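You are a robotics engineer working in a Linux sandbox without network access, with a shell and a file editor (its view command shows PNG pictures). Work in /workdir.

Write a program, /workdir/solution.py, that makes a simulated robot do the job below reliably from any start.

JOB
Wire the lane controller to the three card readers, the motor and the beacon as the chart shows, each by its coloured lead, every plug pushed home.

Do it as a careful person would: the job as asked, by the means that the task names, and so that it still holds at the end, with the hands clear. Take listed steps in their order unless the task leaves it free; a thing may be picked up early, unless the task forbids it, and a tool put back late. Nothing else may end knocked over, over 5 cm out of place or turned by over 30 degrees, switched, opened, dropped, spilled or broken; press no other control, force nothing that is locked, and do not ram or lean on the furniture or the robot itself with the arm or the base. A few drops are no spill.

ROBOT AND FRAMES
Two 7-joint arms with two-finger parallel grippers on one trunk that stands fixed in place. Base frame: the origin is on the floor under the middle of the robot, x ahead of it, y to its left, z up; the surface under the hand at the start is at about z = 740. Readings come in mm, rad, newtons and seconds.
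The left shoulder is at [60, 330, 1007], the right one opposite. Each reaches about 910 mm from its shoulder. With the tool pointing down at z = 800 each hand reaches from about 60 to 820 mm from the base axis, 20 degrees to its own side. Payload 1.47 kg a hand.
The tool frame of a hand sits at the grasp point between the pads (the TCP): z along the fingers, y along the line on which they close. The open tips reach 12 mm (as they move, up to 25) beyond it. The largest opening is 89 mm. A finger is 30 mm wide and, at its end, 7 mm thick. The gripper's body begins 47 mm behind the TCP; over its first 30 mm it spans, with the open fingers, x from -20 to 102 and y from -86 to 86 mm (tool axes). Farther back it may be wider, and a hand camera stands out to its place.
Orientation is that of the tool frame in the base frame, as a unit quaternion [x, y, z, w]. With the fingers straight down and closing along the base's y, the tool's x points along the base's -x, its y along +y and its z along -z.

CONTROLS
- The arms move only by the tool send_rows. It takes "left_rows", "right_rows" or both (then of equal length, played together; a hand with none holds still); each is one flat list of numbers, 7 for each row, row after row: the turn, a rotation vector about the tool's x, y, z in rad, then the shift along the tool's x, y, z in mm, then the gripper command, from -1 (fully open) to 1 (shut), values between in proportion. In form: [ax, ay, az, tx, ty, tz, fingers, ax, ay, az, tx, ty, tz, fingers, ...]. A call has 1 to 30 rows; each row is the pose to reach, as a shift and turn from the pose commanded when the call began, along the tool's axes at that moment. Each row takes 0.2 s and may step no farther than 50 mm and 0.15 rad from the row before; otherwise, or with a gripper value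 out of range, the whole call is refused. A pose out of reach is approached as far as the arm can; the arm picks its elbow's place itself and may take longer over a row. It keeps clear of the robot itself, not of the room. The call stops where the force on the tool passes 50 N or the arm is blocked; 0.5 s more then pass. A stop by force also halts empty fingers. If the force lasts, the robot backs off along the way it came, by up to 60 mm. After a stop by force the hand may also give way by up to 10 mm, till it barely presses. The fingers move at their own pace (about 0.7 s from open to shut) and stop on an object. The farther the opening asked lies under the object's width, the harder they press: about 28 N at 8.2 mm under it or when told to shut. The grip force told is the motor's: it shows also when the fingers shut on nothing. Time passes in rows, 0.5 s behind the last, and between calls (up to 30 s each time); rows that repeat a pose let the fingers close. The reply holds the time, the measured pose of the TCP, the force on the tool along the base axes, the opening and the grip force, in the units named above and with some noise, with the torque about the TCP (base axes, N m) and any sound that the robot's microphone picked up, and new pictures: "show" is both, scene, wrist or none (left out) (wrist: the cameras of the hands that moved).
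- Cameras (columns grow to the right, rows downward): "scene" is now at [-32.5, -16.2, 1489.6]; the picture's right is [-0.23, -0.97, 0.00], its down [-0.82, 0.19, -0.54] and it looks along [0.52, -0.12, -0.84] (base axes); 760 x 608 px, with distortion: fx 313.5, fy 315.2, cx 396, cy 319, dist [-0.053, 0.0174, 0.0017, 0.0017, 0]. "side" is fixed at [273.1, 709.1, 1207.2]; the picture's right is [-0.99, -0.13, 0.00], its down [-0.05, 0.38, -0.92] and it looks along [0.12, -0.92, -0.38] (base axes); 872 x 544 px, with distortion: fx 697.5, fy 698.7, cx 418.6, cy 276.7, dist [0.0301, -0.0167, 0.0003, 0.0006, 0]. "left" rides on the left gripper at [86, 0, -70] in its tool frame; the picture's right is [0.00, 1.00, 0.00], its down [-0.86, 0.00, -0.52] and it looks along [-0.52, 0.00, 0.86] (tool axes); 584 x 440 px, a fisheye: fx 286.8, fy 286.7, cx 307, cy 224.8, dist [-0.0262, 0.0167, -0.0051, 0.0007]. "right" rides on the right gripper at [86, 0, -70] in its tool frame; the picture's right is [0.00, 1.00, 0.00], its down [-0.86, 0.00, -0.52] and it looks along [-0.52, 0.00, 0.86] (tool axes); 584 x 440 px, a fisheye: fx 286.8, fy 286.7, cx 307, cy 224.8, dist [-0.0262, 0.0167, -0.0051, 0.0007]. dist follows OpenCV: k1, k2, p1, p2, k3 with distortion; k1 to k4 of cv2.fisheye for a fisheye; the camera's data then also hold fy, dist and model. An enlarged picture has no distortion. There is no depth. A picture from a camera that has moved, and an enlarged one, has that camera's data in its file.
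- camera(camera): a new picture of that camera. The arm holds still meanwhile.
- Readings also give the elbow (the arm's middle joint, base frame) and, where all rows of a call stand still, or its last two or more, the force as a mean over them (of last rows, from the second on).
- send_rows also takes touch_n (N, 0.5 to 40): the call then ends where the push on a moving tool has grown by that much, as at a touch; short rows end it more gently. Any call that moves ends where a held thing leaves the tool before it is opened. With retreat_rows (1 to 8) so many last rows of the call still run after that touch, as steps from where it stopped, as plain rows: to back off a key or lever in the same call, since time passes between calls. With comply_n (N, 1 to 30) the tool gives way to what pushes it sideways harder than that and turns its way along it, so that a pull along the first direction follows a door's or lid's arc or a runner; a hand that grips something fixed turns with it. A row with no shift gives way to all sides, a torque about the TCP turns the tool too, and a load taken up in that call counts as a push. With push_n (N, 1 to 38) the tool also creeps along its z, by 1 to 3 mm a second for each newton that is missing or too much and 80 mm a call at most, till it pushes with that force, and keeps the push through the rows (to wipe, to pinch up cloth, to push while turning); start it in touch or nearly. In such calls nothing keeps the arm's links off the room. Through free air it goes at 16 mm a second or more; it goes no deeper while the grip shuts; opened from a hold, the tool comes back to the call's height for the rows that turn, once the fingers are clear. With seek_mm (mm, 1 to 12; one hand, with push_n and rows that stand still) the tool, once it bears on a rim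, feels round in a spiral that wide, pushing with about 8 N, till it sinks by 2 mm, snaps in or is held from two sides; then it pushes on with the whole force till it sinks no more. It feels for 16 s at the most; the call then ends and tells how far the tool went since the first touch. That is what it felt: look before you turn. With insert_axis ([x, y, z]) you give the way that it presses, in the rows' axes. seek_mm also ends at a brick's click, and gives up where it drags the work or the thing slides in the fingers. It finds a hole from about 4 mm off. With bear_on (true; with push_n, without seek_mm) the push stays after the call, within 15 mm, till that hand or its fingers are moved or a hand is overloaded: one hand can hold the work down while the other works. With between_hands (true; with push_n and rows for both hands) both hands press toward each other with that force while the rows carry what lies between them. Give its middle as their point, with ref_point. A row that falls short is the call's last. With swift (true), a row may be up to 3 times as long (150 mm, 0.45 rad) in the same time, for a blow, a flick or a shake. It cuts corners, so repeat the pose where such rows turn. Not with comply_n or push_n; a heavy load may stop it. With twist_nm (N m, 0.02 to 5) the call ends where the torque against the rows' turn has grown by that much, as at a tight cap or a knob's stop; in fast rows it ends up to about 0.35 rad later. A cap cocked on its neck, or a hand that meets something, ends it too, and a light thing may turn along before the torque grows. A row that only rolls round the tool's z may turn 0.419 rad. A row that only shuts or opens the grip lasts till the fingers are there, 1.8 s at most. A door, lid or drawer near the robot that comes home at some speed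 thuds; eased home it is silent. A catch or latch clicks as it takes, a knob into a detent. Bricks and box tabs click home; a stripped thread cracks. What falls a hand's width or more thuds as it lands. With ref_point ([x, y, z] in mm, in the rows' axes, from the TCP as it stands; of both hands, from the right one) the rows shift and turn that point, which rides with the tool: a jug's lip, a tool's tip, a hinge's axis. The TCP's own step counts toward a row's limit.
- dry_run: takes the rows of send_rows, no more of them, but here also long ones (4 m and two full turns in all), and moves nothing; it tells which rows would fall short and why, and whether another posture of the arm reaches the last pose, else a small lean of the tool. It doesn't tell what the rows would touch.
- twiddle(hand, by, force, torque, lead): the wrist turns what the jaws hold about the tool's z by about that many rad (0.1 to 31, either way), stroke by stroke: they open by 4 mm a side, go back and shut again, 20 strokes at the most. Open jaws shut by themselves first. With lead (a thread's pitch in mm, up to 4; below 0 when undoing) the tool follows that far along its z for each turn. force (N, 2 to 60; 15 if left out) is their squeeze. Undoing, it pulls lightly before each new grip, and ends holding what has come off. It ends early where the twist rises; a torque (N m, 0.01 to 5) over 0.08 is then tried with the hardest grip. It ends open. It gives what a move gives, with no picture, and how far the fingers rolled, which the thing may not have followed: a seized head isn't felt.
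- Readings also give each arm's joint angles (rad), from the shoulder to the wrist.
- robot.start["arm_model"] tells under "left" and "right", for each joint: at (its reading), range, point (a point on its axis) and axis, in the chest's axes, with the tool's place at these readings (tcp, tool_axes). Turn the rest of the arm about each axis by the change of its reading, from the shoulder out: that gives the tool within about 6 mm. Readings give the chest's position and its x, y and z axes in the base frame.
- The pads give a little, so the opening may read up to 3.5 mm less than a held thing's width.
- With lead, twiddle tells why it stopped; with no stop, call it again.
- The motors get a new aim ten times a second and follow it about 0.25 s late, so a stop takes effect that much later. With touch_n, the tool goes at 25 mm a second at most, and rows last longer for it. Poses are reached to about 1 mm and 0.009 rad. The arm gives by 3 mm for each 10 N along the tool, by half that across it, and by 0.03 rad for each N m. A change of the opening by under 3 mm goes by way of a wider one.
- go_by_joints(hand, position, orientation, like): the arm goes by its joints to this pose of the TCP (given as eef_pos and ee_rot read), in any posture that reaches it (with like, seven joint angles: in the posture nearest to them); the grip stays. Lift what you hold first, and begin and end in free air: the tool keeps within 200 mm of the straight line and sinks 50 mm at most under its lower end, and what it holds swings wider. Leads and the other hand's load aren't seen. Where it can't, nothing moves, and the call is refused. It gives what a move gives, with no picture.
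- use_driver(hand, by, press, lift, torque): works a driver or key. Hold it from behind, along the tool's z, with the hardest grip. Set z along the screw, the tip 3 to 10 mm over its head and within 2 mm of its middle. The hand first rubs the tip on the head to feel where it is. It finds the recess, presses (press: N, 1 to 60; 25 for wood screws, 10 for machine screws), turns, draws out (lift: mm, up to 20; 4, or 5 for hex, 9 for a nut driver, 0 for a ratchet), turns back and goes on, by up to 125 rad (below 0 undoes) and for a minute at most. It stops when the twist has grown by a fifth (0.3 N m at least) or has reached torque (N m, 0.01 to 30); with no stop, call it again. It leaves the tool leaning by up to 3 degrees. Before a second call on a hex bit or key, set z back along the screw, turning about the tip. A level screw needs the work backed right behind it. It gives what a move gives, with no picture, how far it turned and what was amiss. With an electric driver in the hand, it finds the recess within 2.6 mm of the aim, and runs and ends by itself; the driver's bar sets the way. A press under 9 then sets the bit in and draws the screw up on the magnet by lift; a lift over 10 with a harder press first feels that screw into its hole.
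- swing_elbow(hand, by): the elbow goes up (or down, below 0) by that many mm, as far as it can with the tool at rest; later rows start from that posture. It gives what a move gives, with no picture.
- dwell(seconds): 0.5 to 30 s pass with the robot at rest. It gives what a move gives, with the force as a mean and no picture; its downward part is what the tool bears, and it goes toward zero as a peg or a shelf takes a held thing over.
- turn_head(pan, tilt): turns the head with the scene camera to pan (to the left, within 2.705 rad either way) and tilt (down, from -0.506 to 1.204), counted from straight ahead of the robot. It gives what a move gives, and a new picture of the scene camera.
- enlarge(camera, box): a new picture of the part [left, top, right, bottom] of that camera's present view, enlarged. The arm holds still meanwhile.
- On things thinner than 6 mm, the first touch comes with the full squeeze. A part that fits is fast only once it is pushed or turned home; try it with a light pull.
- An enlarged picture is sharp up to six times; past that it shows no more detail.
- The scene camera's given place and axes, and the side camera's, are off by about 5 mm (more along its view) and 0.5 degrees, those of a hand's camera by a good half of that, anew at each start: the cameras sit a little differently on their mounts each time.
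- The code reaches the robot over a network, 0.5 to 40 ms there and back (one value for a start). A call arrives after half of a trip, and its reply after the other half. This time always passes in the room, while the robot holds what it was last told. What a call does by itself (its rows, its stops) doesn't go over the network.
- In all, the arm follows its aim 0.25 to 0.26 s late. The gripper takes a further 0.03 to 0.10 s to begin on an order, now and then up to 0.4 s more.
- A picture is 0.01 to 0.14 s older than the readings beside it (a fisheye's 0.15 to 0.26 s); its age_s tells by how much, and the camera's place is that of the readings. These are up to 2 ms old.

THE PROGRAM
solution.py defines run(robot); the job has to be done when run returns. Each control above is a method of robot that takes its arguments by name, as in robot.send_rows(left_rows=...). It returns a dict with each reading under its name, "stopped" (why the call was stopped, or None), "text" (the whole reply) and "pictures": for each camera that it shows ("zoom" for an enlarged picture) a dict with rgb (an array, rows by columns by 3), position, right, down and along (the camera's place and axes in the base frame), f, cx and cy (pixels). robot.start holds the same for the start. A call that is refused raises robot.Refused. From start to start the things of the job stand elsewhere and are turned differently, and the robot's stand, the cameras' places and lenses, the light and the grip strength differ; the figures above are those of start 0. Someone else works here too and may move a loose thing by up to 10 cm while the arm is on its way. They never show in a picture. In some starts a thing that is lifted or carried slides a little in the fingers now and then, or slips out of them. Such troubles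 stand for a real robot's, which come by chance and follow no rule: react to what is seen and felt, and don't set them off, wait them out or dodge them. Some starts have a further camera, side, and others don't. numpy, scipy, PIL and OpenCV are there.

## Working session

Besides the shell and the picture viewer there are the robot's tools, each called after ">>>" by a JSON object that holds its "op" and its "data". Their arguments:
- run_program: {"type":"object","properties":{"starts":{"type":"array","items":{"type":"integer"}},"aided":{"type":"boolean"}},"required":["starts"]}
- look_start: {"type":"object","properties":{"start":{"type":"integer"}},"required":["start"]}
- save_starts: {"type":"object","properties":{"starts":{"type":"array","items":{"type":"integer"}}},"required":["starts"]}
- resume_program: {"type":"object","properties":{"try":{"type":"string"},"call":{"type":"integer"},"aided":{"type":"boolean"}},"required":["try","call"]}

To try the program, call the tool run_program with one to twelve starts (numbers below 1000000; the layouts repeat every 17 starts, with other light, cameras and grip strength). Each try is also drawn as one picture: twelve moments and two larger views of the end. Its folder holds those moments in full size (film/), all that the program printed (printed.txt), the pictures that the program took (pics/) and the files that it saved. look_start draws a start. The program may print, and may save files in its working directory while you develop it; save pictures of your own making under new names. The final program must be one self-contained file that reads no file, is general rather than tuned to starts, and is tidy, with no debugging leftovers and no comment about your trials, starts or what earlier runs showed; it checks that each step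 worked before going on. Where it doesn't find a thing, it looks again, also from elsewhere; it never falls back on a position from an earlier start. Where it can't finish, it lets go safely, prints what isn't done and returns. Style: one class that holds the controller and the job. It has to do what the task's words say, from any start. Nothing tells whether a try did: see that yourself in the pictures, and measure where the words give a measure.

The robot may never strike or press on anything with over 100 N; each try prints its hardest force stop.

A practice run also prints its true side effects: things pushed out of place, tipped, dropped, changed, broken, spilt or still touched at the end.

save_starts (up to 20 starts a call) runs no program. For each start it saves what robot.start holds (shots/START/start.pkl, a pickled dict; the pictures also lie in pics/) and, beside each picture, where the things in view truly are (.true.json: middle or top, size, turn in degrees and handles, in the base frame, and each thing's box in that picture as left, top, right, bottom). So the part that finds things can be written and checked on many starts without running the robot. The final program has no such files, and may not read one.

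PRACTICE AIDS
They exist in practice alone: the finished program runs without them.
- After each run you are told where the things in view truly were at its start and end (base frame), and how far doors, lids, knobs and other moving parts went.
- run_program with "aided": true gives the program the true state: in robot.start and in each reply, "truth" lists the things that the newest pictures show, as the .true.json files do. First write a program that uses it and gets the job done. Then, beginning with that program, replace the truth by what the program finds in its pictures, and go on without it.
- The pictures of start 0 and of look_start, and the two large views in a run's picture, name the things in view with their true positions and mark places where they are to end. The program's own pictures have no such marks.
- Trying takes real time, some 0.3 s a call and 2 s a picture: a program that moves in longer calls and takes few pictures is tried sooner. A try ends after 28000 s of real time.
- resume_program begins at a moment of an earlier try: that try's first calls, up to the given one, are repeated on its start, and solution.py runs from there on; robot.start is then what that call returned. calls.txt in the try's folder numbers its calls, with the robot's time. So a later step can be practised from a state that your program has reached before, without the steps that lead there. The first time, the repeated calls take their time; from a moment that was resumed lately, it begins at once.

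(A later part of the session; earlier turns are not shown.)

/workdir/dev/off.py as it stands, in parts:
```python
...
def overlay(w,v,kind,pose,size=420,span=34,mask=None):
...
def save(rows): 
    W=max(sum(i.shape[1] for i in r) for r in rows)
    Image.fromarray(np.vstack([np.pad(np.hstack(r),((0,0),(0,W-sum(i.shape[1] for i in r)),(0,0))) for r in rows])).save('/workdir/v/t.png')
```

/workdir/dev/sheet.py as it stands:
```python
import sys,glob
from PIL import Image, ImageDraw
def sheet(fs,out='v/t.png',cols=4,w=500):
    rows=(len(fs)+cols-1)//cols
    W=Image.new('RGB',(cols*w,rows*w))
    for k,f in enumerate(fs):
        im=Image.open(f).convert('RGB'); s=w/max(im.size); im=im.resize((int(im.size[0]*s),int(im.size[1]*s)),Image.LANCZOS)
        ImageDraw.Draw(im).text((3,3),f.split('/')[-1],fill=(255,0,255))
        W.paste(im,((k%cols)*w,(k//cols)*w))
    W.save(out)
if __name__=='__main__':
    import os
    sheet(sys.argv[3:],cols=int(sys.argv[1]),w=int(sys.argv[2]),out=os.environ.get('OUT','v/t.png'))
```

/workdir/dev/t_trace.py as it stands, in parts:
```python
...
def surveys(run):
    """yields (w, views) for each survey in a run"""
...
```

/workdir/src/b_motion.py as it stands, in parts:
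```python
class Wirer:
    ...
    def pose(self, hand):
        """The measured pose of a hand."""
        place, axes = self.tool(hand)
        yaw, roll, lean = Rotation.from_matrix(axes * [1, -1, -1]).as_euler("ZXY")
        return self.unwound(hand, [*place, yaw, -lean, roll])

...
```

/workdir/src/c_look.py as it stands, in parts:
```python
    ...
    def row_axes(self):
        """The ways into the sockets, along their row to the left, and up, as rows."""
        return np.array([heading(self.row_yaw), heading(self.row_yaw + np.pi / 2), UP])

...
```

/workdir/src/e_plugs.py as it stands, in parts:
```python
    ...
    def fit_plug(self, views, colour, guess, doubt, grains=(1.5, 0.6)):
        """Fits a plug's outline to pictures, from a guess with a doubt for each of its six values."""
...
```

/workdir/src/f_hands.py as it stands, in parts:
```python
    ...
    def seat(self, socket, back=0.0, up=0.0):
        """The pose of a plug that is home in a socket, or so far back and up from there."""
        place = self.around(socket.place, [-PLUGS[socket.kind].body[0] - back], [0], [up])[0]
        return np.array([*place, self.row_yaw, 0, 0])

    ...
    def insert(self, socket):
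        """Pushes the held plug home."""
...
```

```bash
cd /workdir && head -24 runs/015_start13/printed.txt | cut -c1-200; sed -n 1,30p runs/015_start13/moves.txt | grep -v goal | cut -c1-150; rm -f v/t.png; python3 dev/sheet.py 6 300 $(ls runs/015_start13/pics/*_zoom.png | tail -30 | awk 'NR%4==3||NR%4==0')
```

```text
#36 t60 plug green [350.7 -98.2 747.  275.3   0.    0. ] fit 0.90 hid 0.00 cr 0.0 | w 88.6 F [0.5, -0.8, -0.1]
0 0 0.8 [343.55 -20.83 743.     8.03]
    down [342.4 -20.9 766.2] w 20.4 ff 0.0 F [0.1, -0.4, 0.1]
    down [343.5 -20.7 765.7] w 20.4 ff 0.1 F [-0.3, 0.6, -0.1]
    shut [343.5 -20.7 765.7] w 3.6 ff 28.1 F [0.8, -0.3, -0.4]
    up [342.5 -21.3 780.2] w 3.6 ff 27.4 F [-0.3, -0.4, 0.2]
    pulled [339.9   4.1 780.3] w 3.6 ff 28.0 F [0.8, 0.2, -0.7]
#51 t94 plug green [351.2 -73.7 747.  278.7   0.    0. ] fit 0.91 hid 0.00 cr 0.0 | w 25.6 F [-0.3, 0.0, -1.3]
0.26 0 0.8 [338.54   2.98 743.     8.09]
    down [339.7  -2.3 768.3] w 19.6 ff 0.5 F [0.4, -0.8, 1.6]
    down [339.5  -1.4 768.2] w 19.6 ff 0.0 F [0.7, 0.3, 0.5]
    shut [339.5  -1.5 768.2] w 2.8 ff 28.1 F [-0.5, -0.6, 0.4]
    up [339.4  -2.3 782.9] w 2.8 ff 28.5 F [0.2, 0.2, 0.4]
    pulled [345.2 -27.1 783. ] w 2.8 ff 27.7 F [-0.3, -0.5, -0.1]
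#66 t123 plug green [359.4 -97.7 747.  280.3   0.    0. ] fit 0.91 hid 0.00 cr 0.0 | w 24.7 F [0.5, 0.0, 0.3]
0.55 0 0.8 [344.08 -21.43 743.     8.11]
    down [342.9 -19.  769.8] w 19.8 ff 0.0 F [0.4, 0.4, -0.2]
    down [344.  -19.2 769.9] w 19.8 ff 0.1 F [0.3, -0.3, 0.3]
    shut [343.7 -18.8 769.9] w 2.7 ff 27.4 F [0.6, -0.2, -1.3]
    up [342.7 -19.1 783.4] w 2.7 ff 28.0 F [0.5, -1.0, -0.3]
    pulled [337.7   4.7 785.1] w 2.7 ff 27.7 F [-0.3, 0.3, 0.1]
#81 t151 plug green [356.6 -72.5 747.  284.1   0.    0. ] fit 0.90 hid 0.00 cr 0.0 | w 24.9 F [0.0, 0.7, -0.2]
0.55 0.75 0.8 [338.62   3.19 743.     8.1 ]
    down [336.    4.7 769.9] w 19.8 ff 0.0 F [0.0, -0.2, 0.0]
#1 t3.3 go_by_joints left 0 [ 299.5  500.2 1020.     0.2    0.2   -0.3] [-0.166, -0.689, -0.347, 2.447, -0.218, 1.36, -0.387] w 88.6 0.1 F [0.8, -0.1,
#2 t6.6 go_by_joints right 0 [ 299.5 -500.5 1019.6    0.2    0.2    0.1] [-0.157, -0.693, -0.353, 2.449, -0.223, 1.358, -0.389] w 88.9 0.1 F [0.0, -0.
#8 t14.3 send_rows left 15 [448.   85.3 861.5  17.3  31.3   0.3] [-0.895, -0.258, 1.571, 2.501, -0.548, 0.398, 1.499] w 88.6 0.2 F [-0.4, 1.0, -0.2] [
#10 t17.1 send_rows left 11 [446.6 215.  823.6 -25.4  48.7   0.2] [-1.831, -0.925, 1.857, 2.861, -0.695, -1.342, 0.831] w 88.6 0.0 F [0.7, -0.6, 0.3] 
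#12 t19.4 send_rows left 8 [500.4  15.1 845.  -42.8  28.9  -0.2] [-1.73, -0.848, 1.876, 1.974, -1.635, -0.894, 1.794] w 88.6 0.1 F [0.2, -0.2, 0.2] ["
#14 t22.4 send_rows left 11 [444.4 -70.7 829.7  -6.2  48.4  -0.1] [-1.1, -1.48, 1.513, 1.979, -1.623, -0.744, 3.072] w 88.6 0.0 F [0.7, -0.7, -0.2] ["
#16 t23.3 send_rows left 9 [444.4 -70.8 829.7  -6.2  48.4  -0.1] [-1.1, -1.48, 1.515, 1.979, -1.623, -0.744, 3.072] w 88.6 0.0 F [-0.3, -0.9, 0.9] ['l
#17 t27.6 send_rows left 15 [ 301.5  500.9 1019.4   -0.1    0.3   -0.1] [-2.217, -0.532, 1.147, 2.046, -2.642, -1.361, 1.899] w 88.6 0.1 F [0.2, 0.1, 
#18 t31.5 go_by_joints left 0 [ 300.3  500.3 1019.6   -0.1    0.2    0.1] [-0.164, -0.689, -0.344, 2.449, -0.222, 1.354, -0.389] w 88.6 0.1 F [0.2, 0.
#19 t36.0 send_rows left 20 [ 481.1 -137.2  840.1   20.3   28.4   -0.2] [0.456, 0.728, 0.689, 1.607, -1.086, 1.117, 1.946] w 88.6 0.0 F [0.0, 0.6, 0.7
#21 t40.1 send_rows left 17 [ 298.1  497.1 1020.9    0.3    0.1   -0.5] [-0.192, -0.693, -0.323, 2.45, -0.199, 1.365, -0.398] w 88.6 0.1 F [-0.3, 0.2,
#22 t42.8 send_rows right 11 [ 451.5 -298.8  861.5  -17.3   31.4   -0.3] [-0.579, -0.347, 0.707, 2.882, -0.38, 0.033, 0.833] w 88.9 0.1 F [0.2, -0.4, 
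#24 t45.7 send_rows right 11 [ 449.7 -426.1  824.8   26.1   48.9    0.1] [-1.318, 0.421, 0.45, 2.634, -1.47, -0.658, 0.14] w 88.9 0.1 F [-0.3, 0.7, 0.
#26 t48.0 send_rows right 8 [ 502.5 -239.6  844.7   43.1   28.4    0.1] [-0.321, 0.293, 0.251, 2.135, -2.464, -0.476, 1.728] w 88.9 0.1 F [0.0, -0.3, 
#28 t51.0 send_rows right 11 [ 443.4 -151.7  828.6    6.2   48.7   -0. ] [-1.223, 0.667, 1.641, 2.763, -2.255, 0.885, 2.103] w 88.9 0.0 F [0.4, 0.2, -
#30 t53.5 send_rows right 9 [480.  -86.3 839.3 -19.9  28.8   0.2] [-0.67, 0.7, 1.442, 2.302, -1.459, 1.098, 1.997] w 88.9 0.1 F [-0.4, -0.9, -0.5] ["r
```

View /workdir/v/t.png

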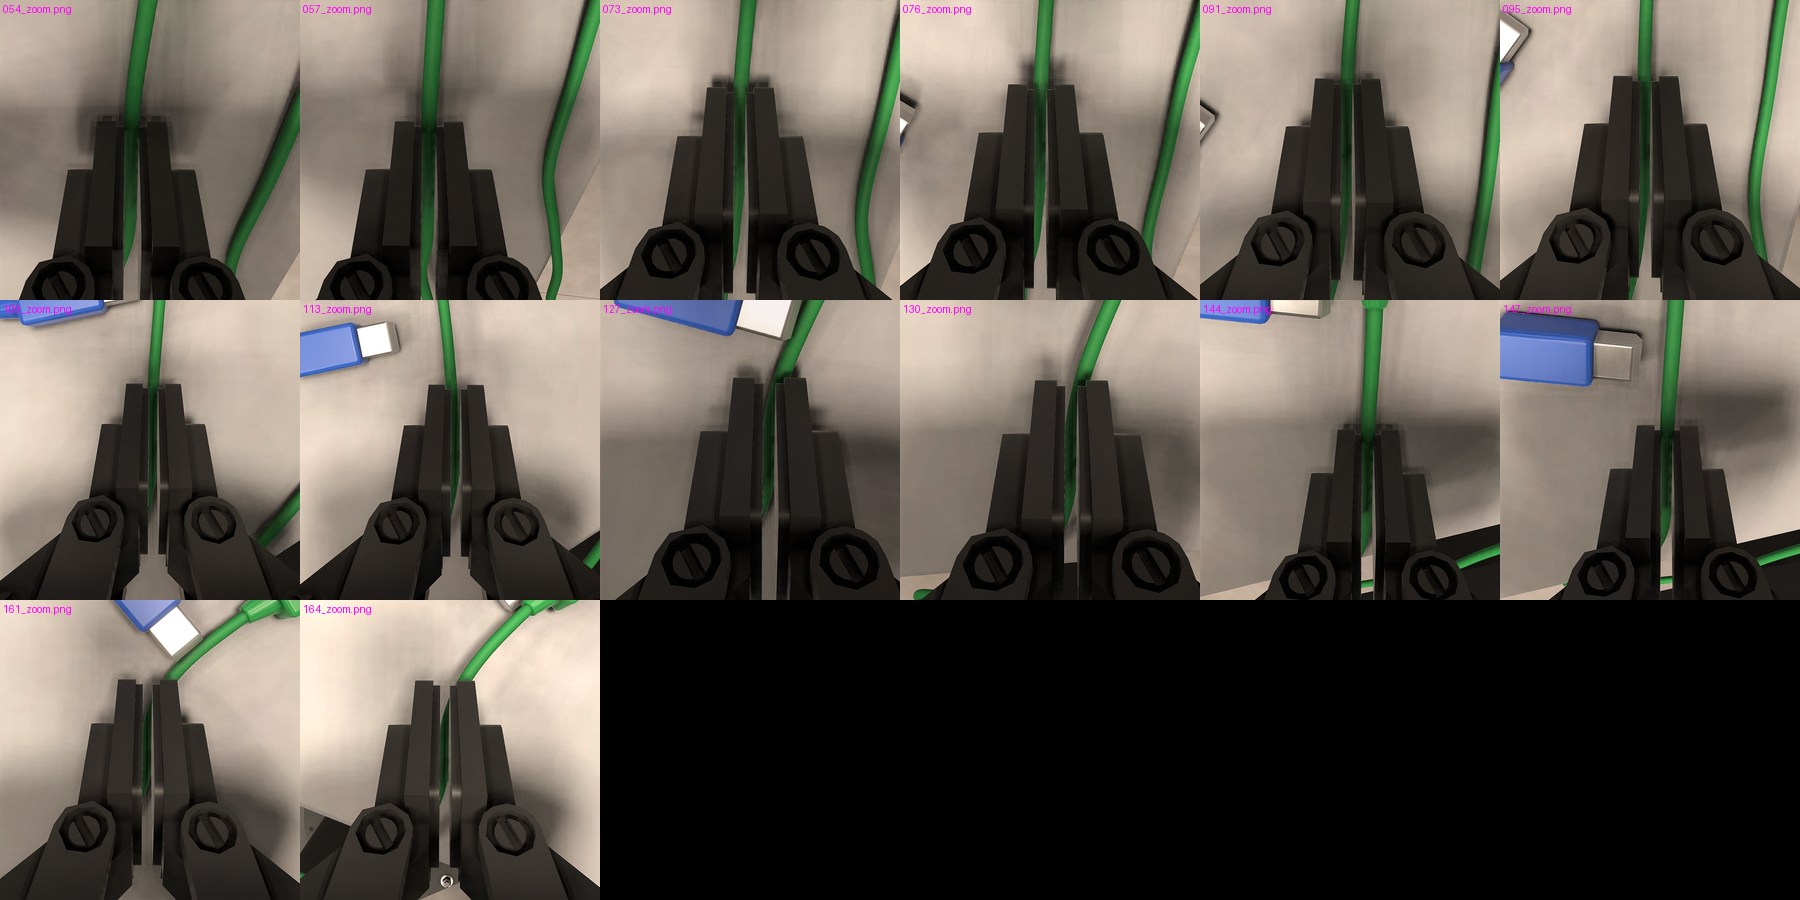

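```bash
cd /workdir && cat > dev/t_wired.py <<'E'
import sys; sys.path.insert(0,'dev')
from t_trace import *
for run in sys.argv[1:]:
    k,w,views=list(surveys(run))[-1]
    print(run); ims=[]
    for c,ss in w.wiring.items():
        for s in ss:
            v=views[int((s.place-w.row_middle)@w.row_axes[1]<0)]
            out=[]
            for back in (0,5):
                p=w.fit_plug([v],c,w.seat(s,back),np.array([6,6,0,.1,0,0]),(1.5,0.9)); out.append(((p.pose[:3]-w.seat(s)[:3])@w.row_axes.T,round(p.fit,2)))
            print('  ',c,s.wired,s.place,out); ims.append(overlay(w,v,s.kind,p.pose,180))
    rows=globals().setdefault('R',[]); rows.append(ims)
save(rows)
E
rm -f v/t.png; python3 dev/t_wired.py 012_start3 012_start7 012_start8
```

```text
012_start3
   yellow True [714.45  21.91 780.38] [(array([0.61, 0.78, 0.  ]), np.float64(0.86)), (array([0.6 , 0.79, 0.  ]), np.float64(0.85))]
   yellow True [714.39 199.72 780.26] [(array([0.56, 0.4 , 0.  ]), np.float64(0.86)), (array([0.54, 0.4 , 0.  ]), np.float64(0.86))]
   green True [714.5  -24.09 780.33] [(array([0.22, 0.29, 0.  ]), np.float64(0.9)), (array([0.21, 0.29, 0.  ]), np.float64(0.9))]
   green True [714.45 119.8  780.29] [(array([0.42, 0.36, 0.  ]), np.float64(0.89)), (array([0.4 , 0.36, 0.  ]), np.float64(0.89))]
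   blue True [714.56 -70.05 780.31] [(array([-0.02,  0.16,  0.  ]), np.float64(0.89)), (array([-0.02,  0.16,  0.  ]), np.float64(0.88))]
   blue True [714.43 279.83 780.11] [(array([0.35, 0.05, 0.  ]), np.float64(0.89)), (array([0.34, 0.05, 0.  ]), np.float64(0.89))]
   red True [ 714.64 -116.1   780.23] [(array([ 0.18, -0.06,  0.  ]), np.float64(0.86)), (array([ 0.16, -0.06,  0.  ]), np.float64(0.86))]
   red True [ 715.34 -400.68  779.49] [(array([ 0.11, -0.36,  0.  ]), np.float64(0.86)), (array([ 0.09, -0.36,  0.  ]), np.float64(0.86))]
   orange True [ 714.76 -162.14  780.12] [(array([-0.06, -0.66,  0.  ]), np.float64(0.82)), (array([-0.1 , -0.66,  0.  ]), np.float64(0.82))]
   orange True [ 715.2  -280.3   779.56] [(array([ 0.11, -0.31,  0.  ]), np.float64(0.82)), (array([ 0.18, -0.31,  0.  ]), np.float64(0.82))]
012_start7
   yellow True [614.79 122.32 779.79] [(array([1.3 , 0.21, 0.  ]), np.float64(0.83)), (array([1.19, 0.19, 0.  ]), np.float64(0.83))]
   yellow True [614.54 300.05 780.07] [(array([1.22, 0.21, 0.  ]), np.float64(0.84)), (array([1.18, 0.21, 0.  ]), np.float64(0.83))]
   green True [614.86  76.14 779.75] [(array([1.29, 0.24, 0.  ]), np.float64(0.91)), (array([1.29, 0.24, 0.  ]), np.float64(0.91))]
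   green True [614.33 219.97 780.4 ] [(array([0.96, 0.5 , 0.  ]), np.float64(0.91)), (array([0.95, 0.5 , 0.  ]), np.float64(0.91))]
   blue True [614.77  29.93 779.94] [(array([0.9 , 0.03, 0.  ]), np.float64(0.89)), (array([0.88, 0.03, 0.  ]), np.float64(0.89))]
   blue True [614.86 380.15 779.59] [(array([0.88, 0.3 , 0.  ]), np.float64(0.91)), (array([0.88, 0.3 , 0.  ]), np.float64(0.91))]
   red True [614.64 -16.21 780.25] [(array([0.42, 0.13, 0.  ]), np.float64(0.85)), (array([0.32, 0.13, 0.  ]), np.float64(0.85))]
   red True [ 614.3  -300.32  780.8 ] [(array([ 0.64, -0.42,  0.  ]), np.float64(0.84)), (array([ 0.6 , -0.42,  0.  ]), np.float64(0.84))]
   orange True [614.54 -62.29 780.43] [(array([-0.03, -0.81,  0.  ]), np.float64(0.79)), (array([-0.38, -0.81,  0.  ]), np.float64(0.79))]
   orange True [ 614.4  -180.32  780.55] [(array([-0.27, -0.15,  0.  ]), np.float64(0.79)), (array([-0.66, -0.15,  0.  ]), np.float64(0.79))]
012_start8
   yellow True [564.93  71.99 779.77] [(array([ 1.54, -0.05,  0.  ]), np.float64(0.84)), (array([ 1.44, -0.05,  0.  ]), np.float64(0.84))]
   yellow False [564.18 249.71 780.67] [(array([9.48, 3.15, 0.  ]), np.float64(0.0)), (array([23.83,  5.55,  0.  ]), np.float64(0.0))]
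   green True [564.97  25.89 779.67] [(array([ 1.12, -0.25,  0.  ]), np.float64(0.9)), (array([ 1.13, -0.25,  0.  ]), np.float64(0.9))]
   green True [564.43 169.91 780.26] [(array([1.08, 0.09, 0.  ]), np.float64(0.9)), (array([1.06, 0.08, 0.  ]), np.float64(0.9))]
   blue True [564.9  -20.19 779.68] [(array([0.42, 0.99, 0.  ]), np.float64(0.88)), (array([0.43, 0.99, 0.  ]), np.float64(0.88))]
   blue True [564.03 329.34 781.06] [(array([0.76, 0.39, 0.  ]), np.float64(0.91)), (array([0.76, 0.4 , 0.  ]), np.float64(0.91))]
   red True [564.83 -66.27 779.73] [(array([ 0.75, -0.2 ,  0.  ]), np.float64(0.86)), (array([ 0.71, -0.2 ,  0.  ]), np.float64(0.86))]
   red True [ 564.58 -350.51  779.97] [(array([ 0.83, -0.57,  0.  ]), np.float64(0.86)), (array([ 0.8 , -0.57,  0.  ]), np.float64(0.87))]
   orange True [ 564.72 -112.36  779.83] [(array([ 0.95, -0.23,  0.  ]), np.float64(0.82)), (array([ 0.9 , -0.22,  0.  ]), np.float64(0.82))]
   orange True [ 564.64 -230.43  779.94] [(array([ 0.6 , -0.38,  0.  ]), np.float64(0.8)), (array([ 0.51, -0.37,  0.  ]), np.float64(0.8))]
```

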